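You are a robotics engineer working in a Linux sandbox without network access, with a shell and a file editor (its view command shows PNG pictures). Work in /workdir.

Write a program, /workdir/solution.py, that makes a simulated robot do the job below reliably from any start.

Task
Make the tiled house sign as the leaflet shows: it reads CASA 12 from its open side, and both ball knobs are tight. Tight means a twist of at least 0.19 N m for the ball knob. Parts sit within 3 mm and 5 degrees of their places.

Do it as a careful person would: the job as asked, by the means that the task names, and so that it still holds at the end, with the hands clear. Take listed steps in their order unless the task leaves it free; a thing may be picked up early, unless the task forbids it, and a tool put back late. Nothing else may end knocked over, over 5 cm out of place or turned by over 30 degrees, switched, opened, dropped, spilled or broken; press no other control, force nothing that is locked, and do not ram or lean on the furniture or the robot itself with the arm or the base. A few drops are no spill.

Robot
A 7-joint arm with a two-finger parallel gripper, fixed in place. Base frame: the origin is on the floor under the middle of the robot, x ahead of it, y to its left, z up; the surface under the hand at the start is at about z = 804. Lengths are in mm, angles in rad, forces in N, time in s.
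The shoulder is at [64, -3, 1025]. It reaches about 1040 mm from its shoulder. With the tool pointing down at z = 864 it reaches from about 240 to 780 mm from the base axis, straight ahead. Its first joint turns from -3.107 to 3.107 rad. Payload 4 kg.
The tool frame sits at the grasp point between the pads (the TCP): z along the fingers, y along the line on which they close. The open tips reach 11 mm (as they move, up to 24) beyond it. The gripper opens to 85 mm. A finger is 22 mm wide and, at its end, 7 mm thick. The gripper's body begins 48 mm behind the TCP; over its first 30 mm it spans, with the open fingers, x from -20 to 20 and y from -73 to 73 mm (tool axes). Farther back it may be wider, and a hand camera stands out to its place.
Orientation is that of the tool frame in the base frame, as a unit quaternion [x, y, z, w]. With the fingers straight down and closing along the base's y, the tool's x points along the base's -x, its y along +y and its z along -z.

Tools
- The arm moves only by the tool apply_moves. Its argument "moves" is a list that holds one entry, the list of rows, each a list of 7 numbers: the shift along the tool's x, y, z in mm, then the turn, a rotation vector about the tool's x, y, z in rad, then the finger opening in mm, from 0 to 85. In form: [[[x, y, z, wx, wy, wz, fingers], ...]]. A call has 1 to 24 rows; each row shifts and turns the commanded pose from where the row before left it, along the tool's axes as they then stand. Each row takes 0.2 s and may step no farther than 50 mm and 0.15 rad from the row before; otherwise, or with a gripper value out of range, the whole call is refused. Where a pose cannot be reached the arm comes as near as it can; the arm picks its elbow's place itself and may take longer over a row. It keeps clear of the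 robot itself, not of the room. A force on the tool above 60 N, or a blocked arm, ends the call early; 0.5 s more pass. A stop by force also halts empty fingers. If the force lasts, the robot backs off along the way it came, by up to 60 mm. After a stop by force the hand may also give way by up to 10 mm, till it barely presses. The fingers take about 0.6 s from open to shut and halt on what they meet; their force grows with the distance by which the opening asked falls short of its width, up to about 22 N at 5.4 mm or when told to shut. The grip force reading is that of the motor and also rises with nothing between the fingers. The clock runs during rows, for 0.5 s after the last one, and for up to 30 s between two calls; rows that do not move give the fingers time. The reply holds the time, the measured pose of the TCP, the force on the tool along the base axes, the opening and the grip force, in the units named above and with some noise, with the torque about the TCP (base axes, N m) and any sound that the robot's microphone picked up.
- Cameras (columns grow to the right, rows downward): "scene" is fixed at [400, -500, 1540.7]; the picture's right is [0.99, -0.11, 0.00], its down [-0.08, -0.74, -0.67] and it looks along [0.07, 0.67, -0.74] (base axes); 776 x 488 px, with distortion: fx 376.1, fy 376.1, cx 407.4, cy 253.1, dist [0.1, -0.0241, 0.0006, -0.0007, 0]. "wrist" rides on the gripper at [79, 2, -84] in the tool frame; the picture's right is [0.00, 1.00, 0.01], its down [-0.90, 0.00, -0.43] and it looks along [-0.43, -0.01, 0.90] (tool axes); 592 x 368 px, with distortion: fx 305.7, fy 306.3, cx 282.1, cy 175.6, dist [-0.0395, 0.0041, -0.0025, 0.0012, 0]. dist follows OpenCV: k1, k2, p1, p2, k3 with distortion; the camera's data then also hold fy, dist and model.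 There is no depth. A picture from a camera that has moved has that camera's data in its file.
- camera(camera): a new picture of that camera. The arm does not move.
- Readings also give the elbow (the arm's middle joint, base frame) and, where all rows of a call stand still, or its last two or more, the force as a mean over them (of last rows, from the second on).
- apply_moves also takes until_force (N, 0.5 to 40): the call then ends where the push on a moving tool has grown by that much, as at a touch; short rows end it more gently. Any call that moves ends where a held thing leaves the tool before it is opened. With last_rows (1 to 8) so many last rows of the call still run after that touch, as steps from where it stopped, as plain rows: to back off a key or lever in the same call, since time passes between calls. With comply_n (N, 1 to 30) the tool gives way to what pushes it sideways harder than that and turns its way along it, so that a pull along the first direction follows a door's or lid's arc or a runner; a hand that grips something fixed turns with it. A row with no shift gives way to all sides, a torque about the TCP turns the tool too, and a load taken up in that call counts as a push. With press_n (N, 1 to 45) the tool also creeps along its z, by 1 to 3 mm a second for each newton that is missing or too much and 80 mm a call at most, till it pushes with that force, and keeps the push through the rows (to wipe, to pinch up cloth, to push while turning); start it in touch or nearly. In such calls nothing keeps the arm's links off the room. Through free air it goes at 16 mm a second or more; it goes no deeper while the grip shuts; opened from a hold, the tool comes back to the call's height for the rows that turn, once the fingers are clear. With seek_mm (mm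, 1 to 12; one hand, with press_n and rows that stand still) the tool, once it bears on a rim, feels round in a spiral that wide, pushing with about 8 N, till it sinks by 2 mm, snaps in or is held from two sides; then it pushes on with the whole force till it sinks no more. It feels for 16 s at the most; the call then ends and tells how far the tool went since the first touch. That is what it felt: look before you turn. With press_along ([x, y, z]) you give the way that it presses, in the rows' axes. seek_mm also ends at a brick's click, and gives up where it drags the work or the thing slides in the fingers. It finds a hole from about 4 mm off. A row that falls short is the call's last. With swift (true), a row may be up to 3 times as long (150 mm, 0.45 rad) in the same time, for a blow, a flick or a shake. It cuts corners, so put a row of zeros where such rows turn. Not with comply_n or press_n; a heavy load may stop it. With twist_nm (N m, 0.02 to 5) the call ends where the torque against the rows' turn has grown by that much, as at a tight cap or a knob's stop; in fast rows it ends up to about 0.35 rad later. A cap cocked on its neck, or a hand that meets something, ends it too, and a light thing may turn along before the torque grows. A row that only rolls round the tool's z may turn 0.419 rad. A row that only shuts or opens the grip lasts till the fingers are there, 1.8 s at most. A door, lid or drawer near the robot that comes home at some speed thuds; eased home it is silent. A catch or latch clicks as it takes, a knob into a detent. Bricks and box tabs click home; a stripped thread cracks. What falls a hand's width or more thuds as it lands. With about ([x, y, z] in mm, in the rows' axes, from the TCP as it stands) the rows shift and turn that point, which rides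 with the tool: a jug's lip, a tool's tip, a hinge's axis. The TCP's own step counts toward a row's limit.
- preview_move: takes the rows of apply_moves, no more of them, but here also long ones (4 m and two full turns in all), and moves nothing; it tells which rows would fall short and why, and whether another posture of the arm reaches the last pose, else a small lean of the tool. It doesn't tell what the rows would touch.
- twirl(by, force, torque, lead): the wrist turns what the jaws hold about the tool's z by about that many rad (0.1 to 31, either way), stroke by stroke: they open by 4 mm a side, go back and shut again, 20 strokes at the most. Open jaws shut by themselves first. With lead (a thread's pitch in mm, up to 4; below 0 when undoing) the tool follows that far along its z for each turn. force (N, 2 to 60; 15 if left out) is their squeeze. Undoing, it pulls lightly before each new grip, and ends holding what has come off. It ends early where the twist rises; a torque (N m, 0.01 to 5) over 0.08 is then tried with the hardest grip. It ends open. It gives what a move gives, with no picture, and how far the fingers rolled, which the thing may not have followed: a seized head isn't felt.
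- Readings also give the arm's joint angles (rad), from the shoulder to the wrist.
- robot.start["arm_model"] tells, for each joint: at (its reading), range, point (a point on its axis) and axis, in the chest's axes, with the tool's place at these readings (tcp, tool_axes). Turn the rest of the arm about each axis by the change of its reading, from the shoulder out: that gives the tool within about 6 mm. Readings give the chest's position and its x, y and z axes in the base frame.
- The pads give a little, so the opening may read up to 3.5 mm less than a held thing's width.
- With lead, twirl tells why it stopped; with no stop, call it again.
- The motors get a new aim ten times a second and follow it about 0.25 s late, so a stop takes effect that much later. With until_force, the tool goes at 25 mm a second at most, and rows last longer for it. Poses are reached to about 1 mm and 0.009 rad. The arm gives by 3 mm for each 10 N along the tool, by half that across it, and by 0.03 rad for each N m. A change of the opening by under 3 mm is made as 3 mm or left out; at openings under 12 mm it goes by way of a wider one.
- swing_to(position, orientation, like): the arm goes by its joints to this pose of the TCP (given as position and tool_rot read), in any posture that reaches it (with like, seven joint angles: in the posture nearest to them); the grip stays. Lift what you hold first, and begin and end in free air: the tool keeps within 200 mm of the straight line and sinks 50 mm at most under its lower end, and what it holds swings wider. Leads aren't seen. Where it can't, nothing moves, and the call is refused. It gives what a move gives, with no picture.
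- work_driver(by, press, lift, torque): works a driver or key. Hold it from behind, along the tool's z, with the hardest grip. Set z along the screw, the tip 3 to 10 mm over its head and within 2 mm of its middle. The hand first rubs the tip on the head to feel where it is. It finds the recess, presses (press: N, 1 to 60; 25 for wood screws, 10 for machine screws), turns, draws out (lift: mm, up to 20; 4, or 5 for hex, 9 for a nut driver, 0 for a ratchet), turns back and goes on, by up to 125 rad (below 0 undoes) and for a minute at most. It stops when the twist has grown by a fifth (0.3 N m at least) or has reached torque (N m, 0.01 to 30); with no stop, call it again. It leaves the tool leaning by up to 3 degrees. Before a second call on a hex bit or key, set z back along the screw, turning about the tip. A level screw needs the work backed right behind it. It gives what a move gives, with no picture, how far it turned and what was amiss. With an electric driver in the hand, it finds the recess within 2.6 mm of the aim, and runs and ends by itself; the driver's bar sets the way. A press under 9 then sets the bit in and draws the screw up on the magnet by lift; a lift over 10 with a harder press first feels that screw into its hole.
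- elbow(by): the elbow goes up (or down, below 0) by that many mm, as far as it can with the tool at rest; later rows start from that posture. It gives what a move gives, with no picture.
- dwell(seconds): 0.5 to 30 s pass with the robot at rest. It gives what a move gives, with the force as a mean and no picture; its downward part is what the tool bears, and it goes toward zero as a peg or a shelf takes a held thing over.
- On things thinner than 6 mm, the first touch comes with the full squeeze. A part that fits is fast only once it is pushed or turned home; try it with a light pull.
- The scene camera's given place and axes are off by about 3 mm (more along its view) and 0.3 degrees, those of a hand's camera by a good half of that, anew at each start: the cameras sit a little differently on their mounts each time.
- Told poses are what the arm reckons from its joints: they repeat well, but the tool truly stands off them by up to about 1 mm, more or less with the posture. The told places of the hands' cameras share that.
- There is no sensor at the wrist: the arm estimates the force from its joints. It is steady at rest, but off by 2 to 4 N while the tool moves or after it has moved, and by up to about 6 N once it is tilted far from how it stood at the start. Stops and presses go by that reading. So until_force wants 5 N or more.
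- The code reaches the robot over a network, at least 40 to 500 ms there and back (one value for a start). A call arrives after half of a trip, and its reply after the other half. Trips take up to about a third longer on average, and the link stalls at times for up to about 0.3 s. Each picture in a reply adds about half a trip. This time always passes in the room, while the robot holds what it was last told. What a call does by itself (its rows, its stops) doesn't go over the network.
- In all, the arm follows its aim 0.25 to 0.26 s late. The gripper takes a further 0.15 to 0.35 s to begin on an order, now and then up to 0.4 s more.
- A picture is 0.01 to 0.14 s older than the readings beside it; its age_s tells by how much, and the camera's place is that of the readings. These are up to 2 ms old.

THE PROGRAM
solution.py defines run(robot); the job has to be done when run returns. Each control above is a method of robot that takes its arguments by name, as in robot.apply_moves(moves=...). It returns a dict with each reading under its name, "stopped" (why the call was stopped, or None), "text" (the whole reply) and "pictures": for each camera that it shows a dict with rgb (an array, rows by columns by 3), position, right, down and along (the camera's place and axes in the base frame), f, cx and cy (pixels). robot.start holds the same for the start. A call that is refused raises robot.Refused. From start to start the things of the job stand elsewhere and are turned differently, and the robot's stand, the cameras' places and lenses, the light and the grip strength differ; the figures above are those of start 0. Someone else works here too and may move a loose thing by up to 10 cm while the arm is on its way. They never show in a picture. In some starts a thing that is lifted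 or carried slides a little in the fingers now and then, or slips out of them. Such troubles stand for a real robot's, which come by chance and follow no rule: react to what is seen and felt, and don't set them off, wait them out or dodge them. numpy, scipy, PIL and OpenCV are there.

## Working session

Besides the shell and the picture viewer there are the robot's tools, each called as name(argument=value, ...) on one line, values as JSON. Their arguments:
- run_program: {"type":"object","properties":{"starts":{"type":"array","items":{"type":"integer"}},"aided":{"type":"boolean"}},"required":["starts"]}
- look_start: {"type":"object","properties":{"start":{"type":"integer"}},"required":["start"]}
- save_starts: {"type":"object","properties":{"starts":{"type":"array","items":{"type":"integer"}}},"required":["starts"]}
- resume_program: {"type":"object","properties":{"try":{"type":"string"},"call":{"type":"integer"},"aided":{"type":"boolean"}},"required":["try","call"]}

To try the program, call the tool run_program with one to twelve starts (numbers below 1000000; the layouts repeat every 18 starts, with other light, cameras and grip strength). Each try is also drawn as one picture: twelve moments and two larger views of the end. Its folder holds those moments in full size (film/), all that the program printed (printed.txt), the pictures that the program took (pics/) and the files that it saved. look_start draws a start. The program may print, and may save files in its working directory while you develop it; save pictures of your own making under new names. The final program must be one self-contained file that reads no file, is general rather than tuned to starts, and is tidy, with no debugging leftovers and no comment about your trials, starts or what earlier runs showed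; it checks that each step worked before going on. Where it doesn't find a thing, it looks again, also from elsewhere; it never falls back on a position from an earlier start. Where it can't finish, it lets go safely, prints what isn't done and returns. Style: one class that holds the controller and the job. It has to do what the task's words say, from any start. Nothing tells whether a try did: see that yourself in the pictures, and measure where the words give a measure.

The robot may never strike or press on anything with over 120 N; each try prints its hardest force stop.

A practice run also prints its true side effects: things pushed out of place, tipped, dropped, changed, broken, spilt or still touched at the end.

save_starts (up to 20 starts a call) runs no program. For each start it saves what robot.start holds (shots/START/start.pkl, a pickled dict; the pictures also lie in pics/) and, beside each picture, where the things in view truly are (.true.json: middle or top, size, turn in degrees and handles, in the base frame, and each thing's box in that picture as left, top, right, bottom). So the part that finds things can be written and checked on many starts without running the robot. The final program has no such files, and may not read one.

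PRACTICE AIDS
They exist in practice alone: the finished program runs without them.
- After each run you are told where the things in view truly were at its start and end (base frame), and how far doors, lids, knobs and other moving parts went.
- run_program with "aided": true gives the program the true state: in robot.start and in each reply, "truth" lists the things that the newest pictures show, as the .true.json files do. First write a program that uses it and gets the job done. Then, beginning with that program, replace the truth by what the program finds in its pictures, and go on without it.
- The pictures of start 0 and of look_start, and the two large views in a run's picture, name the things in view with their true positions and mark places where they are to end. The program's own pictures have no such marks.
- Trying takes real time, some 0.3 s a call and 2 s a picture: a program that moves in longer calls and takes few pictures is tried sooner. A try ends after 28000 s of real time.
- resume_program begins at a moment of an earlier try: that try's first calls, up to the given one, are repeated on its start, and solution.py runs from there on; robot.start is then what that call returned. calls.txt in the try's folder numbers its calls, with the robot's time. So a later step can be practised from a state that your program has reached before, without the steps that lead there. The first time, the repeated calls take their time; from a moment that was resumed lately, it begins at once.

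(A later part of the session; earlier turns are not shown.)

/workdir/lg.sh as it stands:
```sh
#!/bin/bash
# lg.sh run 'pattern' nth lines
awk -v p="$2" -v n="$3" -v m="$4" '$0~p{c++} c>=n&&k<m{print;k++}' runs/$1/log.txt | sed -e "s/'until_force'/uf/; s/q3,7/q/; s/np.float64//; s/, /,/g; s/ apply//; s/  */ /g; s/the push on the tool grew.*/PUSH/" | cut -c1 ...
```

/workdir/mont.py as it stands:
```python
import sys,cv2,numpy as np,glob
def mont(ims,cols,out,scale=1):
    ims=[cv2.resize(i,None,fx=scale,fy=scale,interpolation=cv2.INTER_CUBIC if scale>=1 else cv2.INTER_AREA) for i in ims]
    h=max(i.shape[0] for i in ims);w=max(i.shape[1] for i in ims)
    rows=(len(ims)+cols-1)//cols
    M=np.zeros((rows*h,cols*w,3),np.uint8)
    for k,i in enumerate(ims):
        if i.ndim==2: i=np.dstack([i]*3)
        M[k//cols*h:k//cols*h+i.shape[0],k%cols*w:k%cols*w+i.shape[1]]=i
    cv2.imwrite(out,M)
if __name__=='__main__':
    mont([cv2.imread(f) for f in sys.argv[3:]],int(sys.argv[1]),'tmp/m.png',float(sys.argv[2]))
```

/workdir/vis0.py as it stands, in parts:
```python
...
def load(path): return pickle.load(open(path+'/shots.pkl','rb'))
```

```bash
cd /workdir && sed -n 1,310p src/4_builder.py
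```

```text
# ----------------------------------------------------------------------------- the job

TOUCH = 6.0          # N that count as a touch
TIGHT = 0.19         # N m that a knob has to bear
WRIST_GIVE = 0.03    # rad for each N m
THREAD_PITCH = 1.0
BENCH_GUESS = 802.0
TOURS = [(0, 0), (60, 100), (-50, 50)]     # how far outward and how much closer each look round goes


def stands(part):
    """Whether a part stands upright on a flat foot, so that one view fixes its pose."""
    return part.kind not in ("knob", "rail") and tilt_of(part.at) < 0.05


class SignBuilder:
    """Finds the parts and builds the sign in the leaflet's order.  Setbacks raise RuntimeError."""

    def __init__(self, robot):
        self.robot = robot
        self.rng = np.random.default_rng(0)
        self.arm = measure_arm(robot.start)
        self.note(robot.start)
        self.camera = inverse(self.tool) @ camera_pose(robot.start["pictures"]["wrist"])
        self.mount = np.eye(4)
        self.opening = 85.0
        self.bench = BENCH_GUESS
        self.frame = self.site = self.held = None
        self.parts, self.scenery, self.views = [], [], []

    # Moving

    def note(self, reply):
        self.reply = reply
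        self.tool = pose(reply["position"], Rotation.from_quat(reply["tool_rot"]).as_matrix())
        self.joints = np.array(reply["joint angles"])

    def follow(self, path, **limits):
        """Runs through poses that begin with the present one; tells whether it got to the end."""
        steps = inverse(path[:-1]) @ path[1:]
        rows = np.c_[steps[:, :3, 3], rotvec(steps[:, :3, :3]), np.full(len(steps), self.opening)]
        for k in range(0, len(rows), 24):
            self.note(self.robot.apply_moves(moves=[rows[k:k + 24].tolist()], **limits))
            self.check_grip()
            if self.reply["stopped"] or "out of reach" in self.reply["text"]:
                return False
        return True

    def move(self, target, step=45.0, turn=0.145, **limits):
        return self.follow(path_between(self.tool, target, step, turn), **limits)

    def feel(self, target, step):
        """Goes toward a pose until the hand touches; a stop is tried again, since the force is noisy."""
        for attempt in range(4):
            start = self.tool
            if self.move(target, 1.5 if attempt == 1 else step, until_force=TOUCH):
                return
            if attempt and norm((self.tool - start)[:3, 3]) < 1.5:
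                return

    def swing(self, target, like):
        self.note(self.robot.swing_to(
            position=target[:3, 3].tolist(), like=like.tolist(),
            orientation=Rotation.from_matrix(target[:3, :3]).as_quat().tolist()))
        self.check_grip()

    def within_reach(self, tool):
        """A pose with its fingers righted, or leaning outward, just as far as the arm needs."""
        heading, lean = split_turn(tool[:3, :3])
        hinge = unit(np.cross(tool[:3, 3] - self.arm.shoulder, EZ))
        righted, outward = combos(np.linspace(0, 1, 11), np.arange(0, 0.7, 0.02))
        changes = np.outer(outward, hinge) - np.outer(righted, lean)
        tools = pose(tool[:3, 3], rot(lean + changes) @ pointing(np.degrees(heading)))
        lacking = np.maximum(0.1 - slack(self.arm, tools)[:, :6].min(1), 0)
        return tools[np.argmin(norm(changes) + 20 * lacking)]

    def overhead(self, tool, extra=0.0):
        """A pose raised until the hand and its load pass over everything on the bench."""
        points = hand_shape(self.held.width if self.held else 0).corners.reshape(-1, 3)
        if self.held:
            points = np.vstack([points, apply(self.held.grip, self.held.shape.corners.reshape(-1, 3))])
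        tops = [apply(part.at, part.shape.corners)[..., 2].max() for part in self.others(self.held)]
        ceiling = max(tops, default=self.bench + 150) + (28 if self.held else 14) + extra
        return self.within_reach(raised(tool, ceiling - (points @ tool[2, :3]).min()))

    def travel(self, target):
        """Goes up, across and down to a pose, turning the way that the last joint allows."""
        drift = abs(self.joints[2]) if abs(self.joints[2]) > 0.55 else 0.0
        start, end = self.overhead(self.tool, min(25 * drift ** 2, 50)), self.overhead(target)
        if start[2, 3] > self.tool[2, 3] + 3:
            self.move(start, 35.0)
        if drift:
            self.swing(start, posture(self.arm, start))
        paths = [path_between(self.tool, end, 45.0, 0.145, laps) for laps in (0, -1, 1)]
        rolls = [np.unwrap([self.joints[6], *posture(self.arm, path)[:, 6]]) for path in paths]
        if not self.follow(paths[np.argmin([np.abs(roll).max() for roll in rolls])]):
            if self.reply["stopped"]:
                raise RuntimeError("the way was blocked")
            self.move(self.overhead(self.tool, 50))
            self.swing(self.overhead(target, 50), posture(self.arm, end))
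            self.move(end)
        if not np.allclose(end, target) and not self.move(target, 30.0):
            raise RuntimeError("a pose was not reached")

    def settle(self, target):
        """Closes in on a near pose by the joints, since rows leave very small steps out."""
        self.swing(target, self.joints)

    def pause(self):
        self.note(self.robot.dwell(seconds=0.5))
        self.check_grip()

    def set_fingers(self, opening):
        self.opening = float(np.clip(opening, 0, 85))
        self.follow(np.array([self.tool] * 3))

    def check_grip(self):
        if self.held:
            self.held.at = self.tool @ self.held.grip
            if self.reply["finger_gap"] < self.held.width - 4:
                self.held = None
                raise RuntimeError("the part slipped out of the fingers")

    def effort(self, tools, origin):
        """A cost of going from some joint angles to tool poses; infinite where they are out of reach."""
        spare = slack(self.arm, tools).min(-1)
        way = np.abs(posture(self.arm, tools) - origin)[..., 4:].sum(-1)
        return np.where(spare > 0, 0.15 * way + 4 * np.maximum(0.3 - spare, 0), np.inf)

    # Looking

    def others(self, part):
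        return [other for other in self.parts if other is not part]

    def picture(self):
        self.pause()
        picture = self.robot.camera(camera="wrist")["pictures"]["wrist"]
        gap = self.held.width if self.held else self.reply["finger_gap"]
        return make_view(picture, self.tool, gap, self.mount)

    def look(self, target, eyes, penalties=0.0):
        """Takes a picture of a point from the best of some camera places, or as near to it as it can."""
        eyes = np.atleast_2d(eyes)
        inward = np.arange(0, 240, 20.0 if len(eyes) == 1 else 120.0)
        penalties = (np.zeros(len(eyes)) + penalties + inward[:, None] / 25).ravel()
        eyes = (eyes + inward[:, None, None] * unit((self.arm.shoulder - eyes) * [1, 1, 0])).reshape(-1, 3)
        axes = pointing(*combos(np.arange(0, 360, 15), np.arange(-40, 21, 10), (-20, 0, 20)))
        if self.held:
            axes = self.tool[None, :3, :3]
        tools = pose(eyes[:, None] - axes @ self.camera[:3, 3], axes)
        seen = np.einsum("...ji,...j->...i", axes @ self.camera[:3, :3], (target - eyes)[:, None])
        off = norm(seen[..., :2] / np.maximum(seen[..., 2:], 1) * [0.5, 1] + [0, 0.15])
        costs = (penalties[:, None] + 12 * off ** 2 + tilt_of(tools) + self.effort(tools, self.joints)
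                 + np.maximum(self.bench + 160 - tools[..., 2, 3], 0) / 10)
        hand = hand_shape(85)
        for k in np.argsort(costs, axis=None)[:300]:
            tool = self.overhead(tools.reshape(-1, 4, 4)[k])
            if clearance(hand, tool, self.scenery) > 20:
                if not self.held:
                    self.opening = 85.0
                self.travel(tool)
                return self.picture()
        raise RuntimeError("there is no place to look from")

    def look_at(self, part):
        """Takes close pictures of a part, from places that differ and where little hides it."""
        if part.shape.half[0] > 100:
            targets = apply(part.at, np.outer([-150, 0, 150], EX))
            targets = targets[::int(np.sign(np.diff(norm(targets[::2] - self.tool[:3, 3]))[0]))]
        else:
            targets = [middle_of(part)] * (1 if stands(part) else 2)
        angle, away = combos(np.radians(np.arange(0, 360, 30)), (60, 120))
        points = apply(part.at, part.shape.edges[::len(part.shape.edges) // 30, :3])
        near, views = [other for other in self.others(part) if other is not self.held], []
        for target in targets:
            eyes = np.c_[target[:2] + away[:, None] * np.c_[np.cos(angle), np.sin(angle)],
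                         0 * away + self.bench + 260]
            penalties = np.array([[hidden(Record(at=pose(eye)), points, near, onward).mean()
                                   for onward in (False, True)] for eye in eyes]) @ [4.0, 2.0]
            if part.shape is TILE:
                penalties += 6 * unit(eyes - target) @ part.at[:3, 1]
            for view in views:
                penalties += np.maximum(150 - norm(eyes - view.at[:3, 3]), 0) / 40
            views.append(self.look(target, eyes, penalties))
        return views

    def seek(self, kind, tips, views, centre, reach):
        """The parts of a kind's shape that are not yet known and rest, so tipped, within reach of a point."""
        body = TILE_BACK if kind in DESIGNS and tips[0] > 0 else SHAPES[kind]
        if body is FRAME:
            levels, lean = ([0], 0) if self.frame else (np.arange(-15, 16, 3), 0.02)
        elif any(tips) and body is not KNOB:
            levels, lean = [0, 0, 3, 6, 8, 8, 11, 14, 18, 18], 1
        else:
            levels, lean = [0, RACK_HEIGHT, RACK_HEIGHT], 0.5 * any(tips)
        area = centre[:2] + np.outer([-1, 1], reach)
        number = int(body.density * np.prod(area[1] - area[0]))
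        guesses = resting_poses(body, area, self.bench + np.array(levels), tips, number, self.rng)
        count = 5 + 3 * len(self.missing(SHAPES[kind]))
        return detect(body, kind, guesses, views, self.others(self.held), self.rng, lean, count)

    def find_frame(self):
        """Sweeps over the bench from high up until the frame is seen."""
        axes = pointing(180, -25)
        for ahead in (520, 600, 440):
            for y in sorted(range(-330, 471, 200), reverse=bool(self.tool[1, 3] > 70)):
                self.travel(self.within_reach(pose([ahead, y, 1210] - axes @ self.camera[:3, 3], axes)))
                self.views.append(self.picture())
            for frame in self.seek("frame", [0], self.views, np.array([560, 50]), (300, 450)):
                if frame.at[0, 1] < 0:
                    frame.at = spun(frame.at, 2)[1]
                return frame
        raise RuntimeError("the frame was not found")

    def look_over_site(self, swerve, closer):
        """Pictures both racks from behind and from in front, and the frame's near side."""
        first = 1 if apply(inverse(self.site), self.tool[:3, 3])[0] > 0 else -1
        behind, before = 130 - closer, closer - 300
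        stops = [((440, behind, 270), (380, -80, 45)), ((290, behind, 270), (330, -80, 45)),
                 ((440, before, 270), (380, -90, 45)), ((290, before, 270), (330, -90, 45)),
                 ((130, -130, 260), (130, 0, 20))]
        views = []
        for side, way in ((first, stops), (-first, stops[::-1])):
            for eye, target in way:
                places = np.multiply([target, eye + swerve * EX], [side, 1, 1])
                views.append(self.look(*apply(self.site, places)))
        return views

    def missing(self, body=None):
        """The kinds of the parts that are not known, of one shape or of all."""
        kinds = Counter(kind for kind, _ in STEPS) - Counter(part.kind for part in self.parts)
        return [kind for kind in kinds.elements() if body is None or SHAPES[kind] is body]

    def take_stock(self, views, fallen, centre=None, reach=(280, 640)):
        """Adds the missing parts that the views show, if so asked also those that have fallen over."""
        centre = apply(self.site, (0, -110, 0)) if centre is None else centre
        for body in (PILLAR, KNOB, RAIL, TILE):
            found = [part for tips in body.rests[:3 if fallen else 1] for kind in self.missing(body)[:1]
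                     for part in self.seek(kind, tips, views, centre, reach)]
            for part in sorted(found, key=lambda part: -part.surety):
                if part.kind in self.missing() and not overlaps(part, self.parts):
                    self.parts.append(part)

    def calibrate(self):
        leeways = [[3, 3, 3, 0.001, 0.001, 0.02] if part is self.frame else
                   [2, 2, 0.5, 0.002, 0.002, 0.05] if part.kind not in ("knob", "rail") else
                   [2, 2, 2, 0.05, 0.05, 0.02] for part in self.parts]
        self.mount = self.mount @ calibrate(self.parts, leeways, self.views)
        self.frame.at = pose(self.frame.at[:3, 3], rot(EZ * yaw_of(self.frame.at[:3, 0])))
        self.bench = self.frame.at[2, 3]

    def survey(self):
        """Finds the frame, its open side and the parts."""
        self.views = [make_view(self.robot.start["pictures"]["wrist"], self.tool, 85.0, self.mount)]
        self.frame = self.find_frame()
        self.parts, self.site, self.bench = [self.frame], self.frame.at, self.frame.at[2, 3]
        self.scenery = [Record(shape=LEAFLET, at=self.site @ pose((0, 70, 0), rot(-EX * np.pi / 6)))]
        for tour in TOURS:
            self.views += self.look_over_site(*tour)
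            if tour == TOURS[0] and ribbing(self.frame.at, self.views) < 0.04:
                self.frame.at = spun(self.frame.at, 2)[1]
            self.calibrate()
            self.take_stock(self.views[-20:], tour == TOURS[-1])
            if not self.missing():
                break
        self.calibrate()

    def still_there(self, part, views):
        """Refits a part in new views; tells whether it is where it was thought to be."""
        trial = Record(shape=part.shape, at=part.at)
        lean = 0 if stands(part) or len(views) == 1 else 0.5
        support = refit(trial, views, self.others(part), lean, (6, 4, 3))
        if part.shape is not TILE:
            alike = contrast(part.shape, trial.at[None], views, 1.2, 1)[0] > 0.6 * part.shape.least
        else:
            scores = likeness(trial.at[None], views)[0]
            alike = scores.max() < TILE.least or DESIGNS[scores.argmax()] == part.kind
            support += max(scores.max() - TILE.least, 0)
        shift = norm(middle_of(trial) - middle_of(part))
        if alike and support > 0.42 and shift < 5:
            part.at = trial.at
            return True
        return False

    def look_round(self, part, angles):
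        """Pictures the place where a part was, from farther off."""
        centre = np.append(middle_of(part)[:2], self.bench + 30)
        return [self.look(centre, centre + [170 * np.cos(angle), 170 * np.sin(angle), 270])
                for angle in np.radians(angles)]

    def find(self, part):
        """Tells whether a part is where it was thought to be; if not, looks for it farther and farther round."""
        views = self.look_at(part)
        places = [part.at]
        if norm((middle_of(part) - self.homes(part)[0, :3, 3])[:2]) < 12:
            places.append(self.homes(part)[0])
        for angles in ((), (0, 180), (60, 120, 240, 300)):
            views += self.look_round(part, angles)
            self.parts = self.others(part)
            for part.at in places:
                if self.still_there(part, views):
                    self.parts.append(part)
                    return True
            if angles:
                self.take_stock(views, True, middle_of(part), (160, 160))
                if part.kind not in self.missing():
                    break
        return False

    def find_frame_again(self):
```

```bash
cd /workdir && sed -n 311,620p src/4_builder.py
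```

```text
        """Brings the frame's pose up to date, and with it those of the parts that are in it."""
        frame, before = self.frame, self.frame.at
        riders = [part for part in self.others(self.held) if part.home and self.is_home(part)]
        views = self.look_at(frame)
        if not self.still_there(frame, views):
            views += self.look_round(frame, (120, 240))
            everything = self.parts
            self.parts = [part for part in everything if not any(part is own for own in [frame, *riders])]
            matches = self.seek("frame", [0], views, before[:3, 3], (160, 160))
            self.parts = everything
            if not matches:
                raise RuntimeError("the frame is nowhere to be seen")
            frame.at = matches[0].at
        heading = frame.at[:3, 0] * np.sign(frame.at[:3, 0] @ before[:3, 0])
        frame.at = pose([*frame.at[:2, 3], self.bench], rot(EZ * yaw_of(heading)))
        for rider in riders:
            rider.at = frame.at @ inverse(before) @ rider.at

    def choose(self, kind, home):
        """The part that is to go to a place; the whole bench is searched again if none is known."""
        for tour in (*TOURS, None):
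            spare = [part for part in self.parts if part.kind == kind and part.home in (None, home)]
            if spare or not tour:
                return min(spare, default=None, key=lambda part: (
                    part.home is None, norm(part.at[:3, 3] - apply(self.frame.at, home))))
            self.take_stock(self.look_over_site(*tour), True)

    # Handling

    def plan_grasp(self, part, goals, fitting):
        """The best way to take a part so that the hand can also bring it to one of some poses."""
        floor = np.clip(lowest(part.shape, part.at), self.bench, self.bench + RACK_HEIGHT + 1)
        options = []
        for hold in part.shape.holds:
            if fitting and not hold[3]:
                continue
            tools = grasps(part, hold, floor)
            onward = self.placing_costs(part, inverse(tools)[:, None] @ part.at, hold[2], goals, fitting)
            costs = (self.effort(tools, self.joints) + self.effort(shifted(tools, 35 * EZ), self.joints)
                     + 3 * tilt_of(tools) ** 2 + onward.min(1, initial=np.inf))
            for missed in part.misses:
                costs += np.maximum(1 - norm(rotvec(tools[:, :3, :3] @ missed.T)) / 0.6, 0)
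            options += [Record(cost=cost, tool=tool, hold=hold) for cost, tool in zip(costs, tools)]
        near = [other for other in self.others(part)
                if distance(other.shape, apply(inverse(other.at), part.at[:3, 3])) < 300] + self.scenery
        best = Record(cost=np.inf)
        for option in sorted(options, key=lambda option: option.cost)[:150]:
            way = shifted(option.tool, np.outer([0, 15, 35, 60], EZ))
            for play in (16, 8):
                cost = option.cost + (16 - play) / 16
                if cost < best.cost:
                    room = clearance(hand_shape(option.hold[2] + play), way, near)
                    cost += 0.4 * max(6 - room, 0) + 20 * max(1.5 - room, 0)
                    if cost < best.cost:
                        best = Record(cost=cost, tool=option.tool, hold=option.hold, play=play)
        if best.cost > 60:
            raise RuntimeError("the hand cannot get at it")
        return best

    def placing_costs(self, part, grips, width, goals, fitting):
        tools = goals @ inverse(grips)
        rise = part.shape.mouth - part.home[2] + 28 if fitting else 60
        costs = self.effort(tools, 0) + self.effort(shifted(tools, rise * EZ), 0) + tilt_of(tools) ** 2
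        bottom = tools[..., 2, 3] + (tools[..., 2, :3] @ hand_shape(width + 6).corners.reshape(-1, 3).T).min(-1)
        costs += np.maximum(self.bench + 32 - bottom, 0) / 8
        allowed = bottom > self.bench + 1
        if fitting and part.shape is KNOB:
            costs += 100 * tilt_of(tools)
        return np.where(allowed, costs, np.inf)

    def grasp(self, part, goals, fitting):
        plan = self.plan_grasp(part, goals, fitting)
        point, closing, width, _ = plan.hold
        before = shifted(plan.tool, 36 * EZ)
        self.opening = width + plan.play
        self.travel(before)
        self.settle(before)
        seen = Record(shape=part.shape, kind=part.kind, at=part.at)
        self.still_there(seen, [self.picture()])
        self.feel(shifted(self.tool, -36 * EZ), 5.0)
        if self.reply["stopped"]:
            self.move(shifted(self.tool, 1.5 * EZ))
        if apply(inverse(self.tool) @ part.at, point)[2] < tip_reach(width):
            self.set_fingers(0)
            if -3.6 < self.reply["finger_gap"] - width < 1.5:
                grip = inverse(self.tool) @ part.at
                line = grip[:3, :3] @ closing
                axes = rot(np.cross(line, EY * np.sign(line[1]))) @ grip[:3, :3]
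                part.pinch = apply(grip, point) * [1, 0, 1]
                part.first_grip = part.grip = pose(part.pinch - axes @ point, axes)
                part.width, part.source = width, part.at
                self.held = part
                return
            self.set_fingers(width + plan.play)
        part.misses.append(plan.tool[:3, :3])
        self.move(before, 15.0)
        raise RuntimeError("the fingers did not get hold of it")

    def pick(self, part, goals, fitting):
        self.grasp(part, goals, fitting)
        self.move(shifted(self.tool, 24 * EZ), 8.0)

    def release(self, play=12):
        """Opens the fingers a little and lifts them off."""
        part, self.held = self.held, None
        self.set_fingers(part.width + play)
        self.move(shifted(self.tool, 30 * EZ), 10.0)

    def best_goal(self, goals, fitting):
        costs = self.placing_costs(self.held, self.held.grip, self.held.width, goals, fitting)
        return (costs + self.effort(goals @ inverse(self.held.grip), self.joints)).argmin()

    def measure_grip(self, views):
        """Sees how the held part sits between the pads."""
        part, closing = self.held, self.tool[:3, 1]
        level = unit(np.cross(closing, EZ))
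        pinch = pose(apply(self.tool, part.pinch), np.column_stack([level, closing, np.cross(level, closing)]))
        part.at = self.tool @ part.first_grip
        score = fit_in_hand(part, views, pinch, self.rng)
        part.grip = inverse(self.tool) @ part.at
        return score

    def hover(self, at):
        """Carries the held part to a pose, seeing it against two backgrounds, and returns both views."""
        views = []
        for short in (70, 0):
            self.travel(shifted(at, -short * self.site[:3, 1]) @ inverse(self.held.grip))
            views.append(self.picture())
        self.measure_grip(views)
        return views

    def lower(self, height, step):
        """Lowers the held part until it touches or is at a height; tells whether it got there."""
        self.feel(shifted(self.tool, (height - self.held.at[2, 3]) * EZ), step)
        return self.held.at[2, 3] < height + 2

    def free_spots(self, part):
        """Bare, level places to stand a part on, the best first."""
        if part.shape is KNOB:
            return apply(self.frame.at, np.multiply(part.home, combos((0.75, 0.65), [1], [1]).T))
        along, ahead = combos(np.arange(-220, 221, 20), np.arange(-240, -69, 10))
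        spots = apply(self.site, np.c_[along, ahead, 0 * along]) * [1, 1, 0] + self.bench * EZ
        patch = combos(np.arange(-24, 25, 4), np.arange(-24, 25, 4), [0]).T
        costs = 8 * np.maximum(roughness(spots[:, None] + patch, self.views).max(1), 0.12)
        for other in self.others(part):
            costs += np.maximum(110 - distance(other.shape, apply(inverse(other.at), spots)), 0) / 60
        return spots[np.argsort(costs + norm(spots - part.at[:3, 3]) / 1500)[:12]]

    def stand_up(self, part):
        """Sets a lying part upright on a free place, from where it can be taken from above."""
        goals = np.vstack([spun(pose(spot), 24) for spot in self.free_spots(part)])
        if not self.held:
            self.pick(part, goals[:24], False)
        tools = goals @ inverse(part.grip)
        costs = (self.placing_costs(part, part.grip, part.width, goals, False)
                 + self.effort(tools, self.joints) + np.arange(len(goals)) // 24 * 0.05)
        hand, near = hand_shape(part.width + 12), self.others(part) + self.scenery
        choices = np.argsort(costs)[:40]
        rooms = [clearance(hand, shifted(tools[k], np.outer([0, 60], EZ)), near) for k in choices]
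        goal = goals[choices[np.argmin(costs[choices] + np.maximum(8 - np.array(rooms), 0))]]
        self.hover(raised(goal, self.bench + 160))
        self.set_down(goal)

    def set_down(self, goal):
        part = self.held
        self.travel(shifted(goal, 25 * EZ) @ inverse(part.grip))
        self.settle(shifted(goal, 25 * EZ) @ inverse(part.grip))
        if self.lower(goal[2, 3] + 4, 5.0):
            self.lower(goal[2, 3] - 0.5, 1.5)
        self.release()
        part.at = goal

    def tip_up(self, rail):
        """Rolls a rail that lies on its side over its lower edge, until it drops flat when let go."""
        rail.at = max(spun(rail.at, 2), key=lambda at: at[2, 1])
        hinge, tilt = rail.at @ pose(-RAIL.half[1] * EY), np.arctan2(*rail.at[2, 1:3])
        rolls = hinge @ pose(axes=rot(np.outer([*np.linspace(0, tilt - 0.9, 14), tilt], -EX))) @ inverse(hinge)
        leaning, flat = rolls[-2:] @ rail.at
        self.grasp(rail, leaning[None], False)
        self.follow(rolls[:-1] @ self.tool)
        self.held, rail.at = None, flat
        self.set_fingers(rail.width + 8)
        self.move(self.tool @ pose(-35 * EZ), 4.0)

    def homes(self, part):
        return spun(self.frame.at @ pose(part.home), part.shape.turns)

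    def line_up(self, part):
        """Holds a part right over its place, by one picture of both, and returns that place."""
        goal = self.homes(part)[self.best_goal(self.homes(part), True)]
        rise = (STUD_TOP + 28 - part.home[2]) * EZ
        views = self.hover(shifted(goal, rise))
        frame = Record(shape=FRAME, at=self.frame.at)
        leeway = [0.6, 1.5, 0.1, 0.0005, 0.0005, 0.002]
        if fit(frame, views, self.others(self.frame), leeway, goal, (6, 3)) < 0.4:
            self.find_frame_again()
            raise RuntimeError("the frame has been moved")
        goal = frame.at @ inverse(self.frame.at) @ goal
        self.settle(shifted(goal, (part.shape.mouth + 26 - part.home[2]) * EZ) @ inverse(part.grip))
        return goal

    def insert(self, part):
        """Lowers the held part into its place, feeling round for the way where it catches."""
        goal = self.line_up(part)
        seat, mouth = goal[2, 3] + 0.6, self.bench + part.shape.mouth
        narrows = min(mouth, self.bench + STUD_SHOULDER)
        free = self.lower(mouth + 4, 5.0)
        if free and part.shape is KNOB:
            return self.screw_on(part)
        if free and self.lower(narrows - 5, 1.5):
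            self.lower(seat, 5.0)
        caught = part.at[2, 3] > (seat + narrows) / 2
        for _ in range(3):
            height = part.at[2, 3]
            if height > (seat + narrows) / 2:
                self.follow(np.array([self.tool] * 3), press_n=4.0, seek_mm=3.0,
                            press_along=(-self.tool[2, :3]).tolist())
            if part.at[2, 3] > height - 1:
                break
        if part.at[2, 3] > (seat + narrows) / 2:
            self.move(shifted(self.tool, (mouth + 28 - part.at[2, 3]) * EZ), 5.0)
        else:
            self.release()
            part.at = goal
        if caught:
            self.find_frame_again()
        if self.held:
            raise RuntimeError("it did not go in")

    def twist(self, width):
        """Turns a knob with the hardest grip and returns the twist that it bore, by the wrist's give."""
        twists = []
        for angle in (0.5, 0.12, 0.12):
            self.set_fingers(0)
            self.move(self.tool @ pose(axes=rot(angle * EZ)), turn=0.06)
            self.pause()
            wound = self.joints[6]
            self.set_fingers(width + 12)
            twists.append((wound - self.joints[6]) / WRIST_GIVE)
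            self.move(self.tool @ pose(axes=rot(-angle * EZ)))
        return np.median(twists)

    def screw_on(self, knob):
        """Lowers the held knob onto its stud and turns it until it is tight."""
        self.lower(self.bench + STUD_SHOULDER + 3, 1.5)
        self.held, knob.at = None, self.homes(knob)[0]
        for _ in range(7):
            self.note(self.robot.twirl(by=31.0, force=15.0, torque=1.4 * TIGHT, lead=THREAD_PITCH))
            self.opening = knob.width + 12
            knob.tight = bool(self.reply["stopped"]) and self.twist(knob.width) >= TIGHT
            if knob.tight:
                break
        self.move(shifted(self.tool, 30 * EZ), 10.0)

    def is_home(self, part):
        homes = self.homes(part)
        off = norm(middle_of(part) - apply(homes[0], part.shape.middle))
        turn = norm(rotvec(homes[:, :3, :3] @ part.at[:3, :3].T)).min()
        return off < 3 and (turn if part.shape.turns < 3 else tilt_of(part.at)) < 0.12

    def work_on(self, part):
        """Does the next thing that brings a part nearer to its place; tells whether it is seen there."""
        if not self.held:
            if not self.find(part):
                raise RuntimeError("it is no longer where it was")
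            if self.is_home(part):
                return True
            part.upset, part.tries = tilt_of(part.at) > 0.6, 0
            if not part.upset:
                self.pick(part, self.homes(part), True)
        part.tries += 1
        if part.tries > 3:
            self.set_down(part.source)
        elif not part.upset:
            self.insert(part)
        elif part.shape is RAIL:
            self.tip_up(part)
        else:
            self.stand_up(part)
        return False

    def install(self, kind, home):
        """Works at one step until its part is seen in place."""
        for _ in range(16):
            try:
                part = self.held or self.choose(kind, home)
                if not part:
                    break
                part.home = home
                if self.work_on(part):
                    return True
            except (RuntimeError, self.robot.Refused) as setback:
                print(f"{kind}: {setback}")
        return False

    def build(self):
        self.survey()
        for kind, home in STEPS:
            if not self.install(kind, home):
                print("not done", kind)
                return
        self.move(self.overhead(self.tool, 40))


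def run(robot):
    SignBuilder(robot).build()
```

```bash
cd /workdir && cat harness.py build.sh lq.sh tmp/v.py tmp/mk.py tmp/b1.py tmp/ed.py
```

```text
# ---- practice harness
import pickle as _pk, time as _tm, traceback as _tb, copy as _cp
np.set_printoptions(suppress=True,precision=2,linewidth=200)
_L=open('log.txt','w'); _S=[]; _B=[None]; _N=[0]; _CK={}
def _log(*a): print(*a,file=_L); _L.flush()
class _R:
    def __init__(s,r): s.r=r; s.start=r.start; s.Refused=r.Refused
    def __getattr__(s,n):
        def f(**k):
            _N[0]+=1
            try: o=getattr(s.r,n)(**k)
            except s.r.Refused as e: _log('  #%d REFUSED'%_N[0],n,e); raise
            b=_B[0]
            if n=='camera':
                _S.append(dict(pictures=o['pictures'],pose={k:v for k,v in b.reply.items() if k not in('pictures','truth')},truth=o.get('truth'),mount=b.mount,held=b.held and b.held.kind,parts=[(p.kind,p.at,p is b.held) for p in b.parts],pinch=b.held and b.held.pinch)); _log('  #%d PIC %d'%(_N[0],len(_S)-1))
            elif n!='dwell':
                extra=[l for l in o['text'].split('\n') if not l.startswith(('time_s','position','tool_rot','wrist_f','moment','finger_gap','grip_f','joint','elbow','chest'))]
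                _log('  #%d %.1f'%(_N[0],o['time_s']),n[:5],len(k['moves'][0]) if 'moves' in k else '',{a:v for a,v in k.items() if a not in('moves','like','position','orientation')} or '',o['position'],'F',o['wrist_force'],'Mz',o['moment'][2],'gap',o['finger_gap'],'q3,7',o['joint angles'][2],o['joint angles'][6],*extra)
            return o
        return f
def _wrap(n):
    g=getattr(SignBuilder,n)
    def f(s,*a,**k):
        if n in('install','screw_on'):
            _CK[_N[0]]=_pk.dumps(dict(mount=s.mount,bench=s.bench,site=s.site,arm=s.arm,camera=s.camera,opening=s.opening,parts=[dict({k:v for k,v in vars(p).items() if k not in('shape','views')},held=p is s.held) for p in s.parts]))
        t=_tm.process_time(); _log('>',n,*[getattr(x,'kind',x if isinstance(x,(str,tuple)) else '') for x in a],'call',_N[0])
        try: r=g(s,*a,**k)
        except Exception as e: _log('!',n,repr(e)); raise
        p=a[0] if a and hasattr(a[0],'kind') else None
        if n in('still_there','find','is_home','plan_grasp','seek','twist') or _tm.process_time()-t>3:
            _log('<',n,'%.1fs'%(_tm.process_time()-t),r if isinstance(r,(bool,float,np.bool_)) else [(x.kind,round(x.surety,2),x.at[:3,3].round().tolist(),round(np.degrees(tilt_of(x.at)))) for x in r] if n=='seek' else (round(r.cost,1),r.play,'tilt',round(np.degrees(tilt_of(r.tool)))) if n=='plan_grasp' else '',*((p.at[:3,3],'tilt %.1f'%np.degrees(tilt_of(p.at)),'in frame',apply(inverse(s.frame.at),p.at[:3,3])) if p and n=='find' else ()))
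        return r
    setattr(SignBuilder,n,f)
for _n in 'survey seek still_there find plan_grasp pick stand_up insert screw_on install find_frame_again tip_up set_down twist release inspect'.split():
    if hasattr(SignBuilder,_n): _wrap(_n)
_fit=fit
def fit(part,views,others,leeway,about=None,*a,**k):
    b=part.at; A=b if about is None else about; r=_fit(part,views,others,leeway,about,*a,**k); D=inverse(A)@part.at@inverse(b)@A
    if len(views)<4 and len(a)<2: _log('    fit',[k for k in SHAPES if SHAPES[k] is part.shape][0].replace('lemon','tile'),'%.2f'%r,D[:3,3],(rotvec(D[:3,:3])*1000).round(1))
    return r
_fih=fit_in_hand
def fit_in_hand(part,view,A,rng):
    b=part.at; r=_fih(part,view,A,rng); D=inverse(A)@part.at@inverse(b)@A; _S[-1]['hand']=part.at
    _log('    hand',part.kind,'%.2f'%r,D[:3,3],(rotvec(D[:3,:3])*1000).round(1),'foot',(part.at-b)[:3,3]@A[:3,:3]); return r
def _restore(robot,ck):
    d=_pk.loads(ck); b=SignBuilder.__new__(SignBuilder); b.robot=robot; b.rng=np.random.default_rng(0); b.note(robot.start); b.held=None; b.views=[]
    P=d.pop('parts'); vars(b).update(d); b.parts=[]
    for p in P:
        h=p.pop('held'); b.parts.append(Record(shape=SHAPES[p['kind']],**p))
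        if h: b.held=b.parts[-1]
        if p['kind']=='frame': b.frame=b.parts[-1]
    b.scenery=[Record(shape=LEAFLET,at=b.site@pose((0,70,0),rot(-EX*np.pi/6)))]; _B[0]=b
    return b
def _main(robot):
    _B[0]=SignBuilder(robot); _B[0].build()
def run(robot):
    try: _main(_R(robot))
    except Exception: print(_tb.format_exc()[-900:]); _log(_tb.format_exc())
    finally:
        _pk.dump(_S,open('shots.pkl','wb')); _pk.dump(_CK,open('ck.pkl','wb')); _log('cpu',_tm.process_time()); _L.close()
#!/bin/bash
# build.sh [extra files]: solution.py = src + harness (+extras);  build.sh final: src only
cd /workdir; if [ "$1" = final ]; then cat src/[0-8]_*.py > solution.py; else cat src/[0-8]_*.py harness.py "$@" > solution.py; fi; python3 -m py_compile solution.py
#!/bin/bash
# lq.sh run pattern nth lines : short log
./lg.sh $1 "$2" $3 2000 400 | grep -v -E '^> (still|plan|seek|release|pick)|^< (still|insert)' | awk '!/^ #/ || /uf|seek|stopp|reach|twirl|PIC|REFU/' | sed -E "s/'press_along.*\}//; s/: the force on the tool ch.*//; s/mean force: [^ ]*//; s/ Mz [^ ]*//; s/^ #[0-9]+ PIC/PIC/" | awk '/^PIC/{printf "p%s ",$2;next}{print}' | cut -c1-${5:-170} | head -$4
exec(open('/workdir/dev.py').read())
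S=pickle.load(open(glob.glob('runs/'+sys.argv[1])[0]+'/shots.pkl','rb')); sc=int(sys.argv[3]); ims=[]
for k in eval('np.r_['+sys.argv[2]+']'):
    o=S[k]; v=oview(o,o['mount']); P=[Record(kind=a,at=b,shape=shape_of(a)) for a,b,h in o['parts']]
    im=draw(v,[] if 'raw' in sys.argv else P,sc,gamma=.7,mask=False)
    if 'mid' in sys.argv: im=im[:,200*sc:370*sc].copy()
    cv2.putText(im,str(k),(5,15),0,.5,(0,255,0),1); ims.append(im)
mont(ims,int(sys.argv[4]),'tmp/m.png')
import sys,pickle
# mk.py run call body.py -> tmp/x.py with checkpoint
ck=pickle.load(open('runs/%s/ck.pkl'%sys.argv[1],'rb'))
if len(sys.argv)==2: print(sorted(ck)); sys.exit()
open('tmp/x.py','w').write('\n_CKB=%r\n'%ck[int(sys.argv[2])]+open(sys.argv[3]).read())
def _main(robot):
    b=_restore(robot,_CKB)
    for kind,home in STEPS:
        if not any(p.home==home and b.is_home(p) for p in b.parts if p.home):
            if not b.install(kind,home): break
    b.move(b.overhead(b.tool,40))
V='src/3_vision.py'; S='src/2_shapes.py'; B='src/4_builder.py'; G='src/1_geometry.py'
def sub(f,a,b,n=1):
    s=open(f).read(); assert s.count(a)>=1,(f,a); open(f,'w').write(s.replace(a,b,n))
def redef(f,name,text):
    """replace def name (top level or method) by text"""
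    import re
    L=open(f).read().split('\n'); i=[k for k,l in enumerate(L) if re.match(r'\s*def %s\('%name,l)]; assert len(i)==1,(name,i); i=i[0]
    ind=len(L[i])-len(L[i].lstrip()); j=i+1
    while j<len(L) and (not L[j].strip() or len(L[j])-len(L[j].lstrip())>ind): j+=1
    e=j
    while not L[j-1].strip(): j-=1
    L[i:(j if text.strip() else e)]=text.strip('\n').split('\n') if text.strip() else []; open(f,'w').write('\n'.join(L))
```

```bash
cd /workdir && for s in 1 2 3 5; do echo S$s; grep -E '^< twist' runs/022_start$s/log.txt; grep -c seek_mm runs/022_start$s/log.txt; tail -1 runs/022_start$s/log.txt; done; ./lq.sh 022_start6 '> survey' 1 12 900
```

```text
S1
< twist 0.0s 0.0
< twist 0.0s 0.2666666666666632
< twist 0.0s 0.30000000000000027
0
cpu 86.074289187
S2
< twist 0.1s 0.30000000000000027
< twist 0.1s 0.23333333333333356
5
cpu 87.187190435
S3
< twist 0.0s 0.23333333333333725
< twist 0.0s 0.23333333333332246
5
cpu 86.004422529
S5
< twist 0.0s 0.30000000000000027
< twist 0.0s 0.23333333333333356
2
cpu 85.885258637
> survey call 0
p0 p1 p2 p3 p4 < seek 3.7s [('frame',(0.86),[703.0,59.0,804.0],0)]
p5 p6 p7 p8 p9 p10 p11 p12 p13 p14 < seek 5.1s [('pillar',(1.0),[472.0,459.0,814.0],0),('pillar',np.float64(0.96),[520.0,-260.0,814.0],0)]
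< seek 6.6s [('knob',(1.34),[536.0,283.0,814.0],75),('knob',np.float64(1.18),[729.0,-197.0,819.0],89)]
< seek 28.1s [('rail',(0.89),[580.0,73.0,823.0],12)]
< seek 12.6s [('2',(1.29),[596.0,-230.0,814.0],0),('lemon',np.float64(1.24),[553.0,424.0,814.0],0),('1',np.float64(1.24),[639.0,354.0,814.0],0),('A',np.float64(1.16),[672.0,-238.0,814.0],0),('A',np.float64(1.15),[641.0,484.0,814.0],0),('S',np.float64(1.13),[649.0,419.0,814.0],0),('C',np.float64(0.67),[556.0,474.0,807.0],0)]
p15 p16 p17 p18 p19 p20 p21 p22 p23 p24 < seek 11.3s []
p25 p26 p27 p28 p29 p30 p31 p32 p33 p34 < seek 10.5s []
< seek 21.7s []
< seek 42.0s []
< survey 159.9s 
> install lemon (-156.0,0,6.0) call 115
```

```bash
cd /workdir && ./lq.sh 022_start6 '> install flower' 1 50 400; cat dev.py | head -60
```

```text
> install flower (39.0,0,6.0) call 277
p66 p67 p68 p69 p70 p71 p72 p73 p74 p75 < seek 6.4s []
< seek 11.7s [('1',(0.57),[867.0,-559.0,844.0],82),('flower',np.float64(0.57),[825.0,-549.0,810.0],71)]
< seek 23.2s [('lemon',(0.84),[746.0,98.0,821.0],36),('lemon',np.float64(0.77),[736.0,115.0,833.0],38),('lemon',np.float64(0.64),[741.0,174.0,818.0],34)]
> find flower call 310
p76 p77  fit tile 0.34 [ 0.12 -1.85 -0.98] [ 94.4 -14.4 22.1]
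p78 p79 < seek 1.1s []
< seek 2.3s [('2',(0.56),[817.0,-565.0,817.0],87)]
< seek 4.5s []
p80 p81 p82 p83 < seek 2.1s []
< seek 4.7s [('2',(0.69),[818.0,-563.0,823.0],88)]
< seek 9.1s []
< find 24.5s False [ 824.52 -549.44 810.05] tilt 71.4 in frame [612.72 94.28 3.51]
p84 p85 p86 p87 p88 p89 p90 p91 p92 p93 < seek 6.0s []
< seek 11.2s [('1',(0.58),[845.0,627.0,834.0],75)]
< seek 21.7s []
p94 p95 p96 p97 p98 p99 p100 p101 p102 p103 < seek 6.4s []
< seek 11.8s []
< seek 22.9s [('flower',(0.56),[575.0,-562.0,825.0],41)]
> find flower call 398
p104 p105  fit tile 0.27 [-1.09 -2.4 3.1 ] [ -2.1 -6. -117.7]
p106 p107 < seek 1.0s []
< seek 2.3s []
< seek 4.4s []
p108 p109 p110 p111 < seek 2.1s []
< seek 4.4s []
< seek 8.2s []
< find 23.3s False [ 575.42 -561.58 824.55] tilt 41.3 in frame [ 612.65 -155.11 18.01]
p112 p113 p114 p115 p116 p117 p118 p119 p120 p121 < seek 6.1s []
< seek 11.3s []
< seek 22.6s [('flower',(0.65),[696.0,-292.0,814.0],0),('flower',np.float64(0.65),[740.0,143.0,826.0],36)]
> find flower call 453
p122  fit tile 0.69 [ 0.69 0.57 -0.06] [ 0.1 -0.1 22.2]
< find 0.1s True [ 697.16 -291.51 813.92] tilt 0.4 in frame [348.86 -20.29 7.38]
< plan_grasp 0.0s ((1.5),16,'tilt',5)
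p123  fit tile 0.84 [-0.38 -0.03 0.03] [-0.1 -0.1 2.2]
 #462 912.1 8 {uf: 6.0} [697.2,-289.9,890.7] F [0.8,0.0,1.6] gap 23.7 q 0.325 -1.049
> insert flower call 464
p124 p125  hand flower 0.69 [-0.17 0.08 0.05] [ 0.3 -13.3 -0.3] foot [0.73 0.1 0.05]
 fit frame 0.84 [ 0.07 -0.13 0.01] [ 0. -0. -0.]
 #473 925.3 5 {uf: 6.0} [702.5,20.0,939.5] F [1.3,0.1,1.8] gap 6.8 q 0.257 -1.515
 #474 927.0 6 {uf: 6.0} [702.6,19.7,931.7] F [1.6,-1.2,0.2] gap 6.8 q 0.257 -1.515
 #475 929.5 9 {uf: 6.0} [701.9,19.7,889.8] F [1.0,1.6,1.2] gap 6.8 q 0.255 -1.517
> find flower call 477
p126  fit tile 0.86 [-0.11 -0.55 -0.06] [ 0. -0. 0.8]
< find 0.2s True [702.02 18.34 812.49] tilt 0.0 in frame [39.62 -0.27 5.95]
< install 213.0s True
> install 1 (78.0,0,6.0) call 481
> find 1 call 481
p127  fit tile 0.75 [ 1.5 0.42 -0.19] [0. 0.2 6.2]
import glob,pickle,sys,time,os
os.chdir('/workdir')
sys.path.insert(0,'/workdir')
for f in sorted(glob.glob('src/[0-8]_*.py')): exec(compile(open(f).read(),f,'exec'),globals())
from mont import mont
np.set_printoptions(suppress=True,precision=2,linewidth=170)
KIND={'sign frame':'frame','top rail':'rail','pillar':'pillar','ball knob':'knob','letter s tile':'S','letter a tile':'A','letter c tile':'C','number one tile':'1','number two tile':'2','lemon tile':'lemon','flower tile':'flower'}
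STARTS=[0,1,2,3,4,5,6,9,12,13,14,17]
def shape_of(k): return dict(frame=FRAME,rail=RAIL,pillar=PILLAR,knob=KNOB).get(k,TILE)
def oview(o,mount=np.eye(4)):
    r=o.get('pose',o); return make_view(o['pictures']['wrist'],pose(r['position'],Rotation.from_quat(r['tool_rot']).as_matrix()),r['finger_gap'],mount)
def true_part(t):
    k=KIND[t['name']]; S=shape_of(k); c=np.array(t['centre'],float); R=rot(EZ*np.radians(t['yaw']+(180 if k=='knob' and t.get('tilt',0)>30 else 0)))
    if k=='knob':
        R=rot(EZ*np.radians(t['yaw']))@rot(EX*np.radians(t.get('tilt',0))); return Record(kind=k,shape=S,at=pose(c-R@[0,0,19],R),t=t)
    return Record(kind=k,shape=S,at=pose([c[0],c[1],t['foot_top_z'][0]],R),t=t)
def true_parts(T):
    out=[]
    for t in T:
        if t['name'] in KIND and not any(o.t['name']==t['name'] and norm(np.subtract(o.t['centre'],t['centre']))<5 for o in out): out.append(true_part(t))
    return out
def draw(view,parts,s=2,crop=None,mask=True,gamma=1):
    im=cv2.resize(np.uint8(255*(view.rgb[...,::-1]/255)**gamma),None,fx=s,fy=s,interpolation=cv2.INTER_CUBIC)
    if mask: cv2.drawContours(im,[c*s+s//2 for c in cv2.findContours(np.uint8(view.free),cv2.RETR_LIST,cv2.CHAIN_APPROX_SIMPLE)[0]],-1,(255,128,0),1)
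    for p in parts:
        f=find_edges(p,view,[q for q in parts if q is not p],3)
        for uv,sd in zip(project(view,f.points),f.side): cv2.circle(im,tuple(np.int32(((uv+.5)*s-.5)*16)),14,(0,255,0) if sd else (0,255,255),-1,cv2.LINE_AA,4)
    if crop is not None:
        c,w,h=crop; u,v=project(view,c)*s; im=cv2.getRectSubPix(im,(w,h),(float(u),float(v)))
    return im
def dataset(s,cal=True):
    d=pickle.load(open('runs/011_start%d/shots.pkl'%s,'rb')); M,P=pickle.load(open('tmp/fit%d.pkl'%s,'rb'))
    return d,{k:oview(d[k],M if cal else np.eye(4)) for k in d if k!='things'},[Record(kind=k,at=a,shape=shape_of(k)) for k,a in P]
```

```bash
cd /workdir && cat > tmp/tr.py <<'E'
import pickle,sys
S=pickle.load(open('runs/%s/shots.pkl'%sys.argv[1],'rb'))
seen={}
for k in eval('__import__("numpy").r_['+sys.argv[2]+']'):
    for t in S[k]['truth'] or []:
        seen[(t['name'],round(t['centre'][0]/5),round(t['centre'][1]/5))]=t
for t in seen.values(): print(t['name'],t['centre'],t.get('yaw'),t.get('tilt',''),t.get('size') if len(sys.argv)>3 else '')
E
python3 tmp/tr.py 022_start6 0:15 1; python3 tmp/v.py 022_start6 5:15 1 3 raw
```

```text
sign frame [701.0, 59.0, 856.0] -87.0 0 [424.0, 56.0, 100.0]
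letter s tile [649.0, 419.0, 852.0] -83.0 0 [35.0, 7.0, 75.0]
lemon tile [553.0, 424.0, 852.0] -70.0 0 [35.0, 7.0, 75.0]
number one tile [640.0, 354.0, 852.0] 92.0 0 [35.0, 7.0, 75.0]
letter a tile [641.0, 484.0, 852.0] -83.0 0 [35.0, 7.0, 75.0]
flower tile [700.0, -357.0, 852.0] 93.0 0 [35.0, 7.0, 75.0]
pillar [472.0, 459.0, 853.0] -147.0 0 [18.0, 18.0, 76.0]
letter a tile [672.0, -238.0, 852.0] 78.0 0 [35.0, 7.0, 75.0]
number two tile [596.0, -230.0, 852.0] -74.0 0 [35.0, 7.0, 75.0]
lemon tile [697.0, -291.0, 852.0] 93.0 0 [35.0, 7.0, 75.0]
letter c tile [562.0, 474.0, 852.0] 97.0 0 [35.0, 7.0, 75.0]
pillar [520.0, -261.0, 853.0] -77.0 0 [18.0, 18.0, 76.0]
top rail [585.0, 72.0, 844.0] -84.0 12 [416.0, 20.0, 42.0]
ball knob [524.0, 269.0, 818.0] 143.0 77 [26.0, 26.0, 38.0]
ball knob [738.0, -180.0, 819.0] 152.0 90 [26.0, 26.0, 38.0]
left tile rack [570.0, 409.0, 821.0] -83.0 0 [190.0, 215.0, 30.0]
rail rest [541.0, 38.0, 815.0] -105.0 180 [260.0, 50.0, 18.0]
right tile rack [617.0, -295.0, 821.0] -87.0 0 [190.0, 215.0, 30.0]
```

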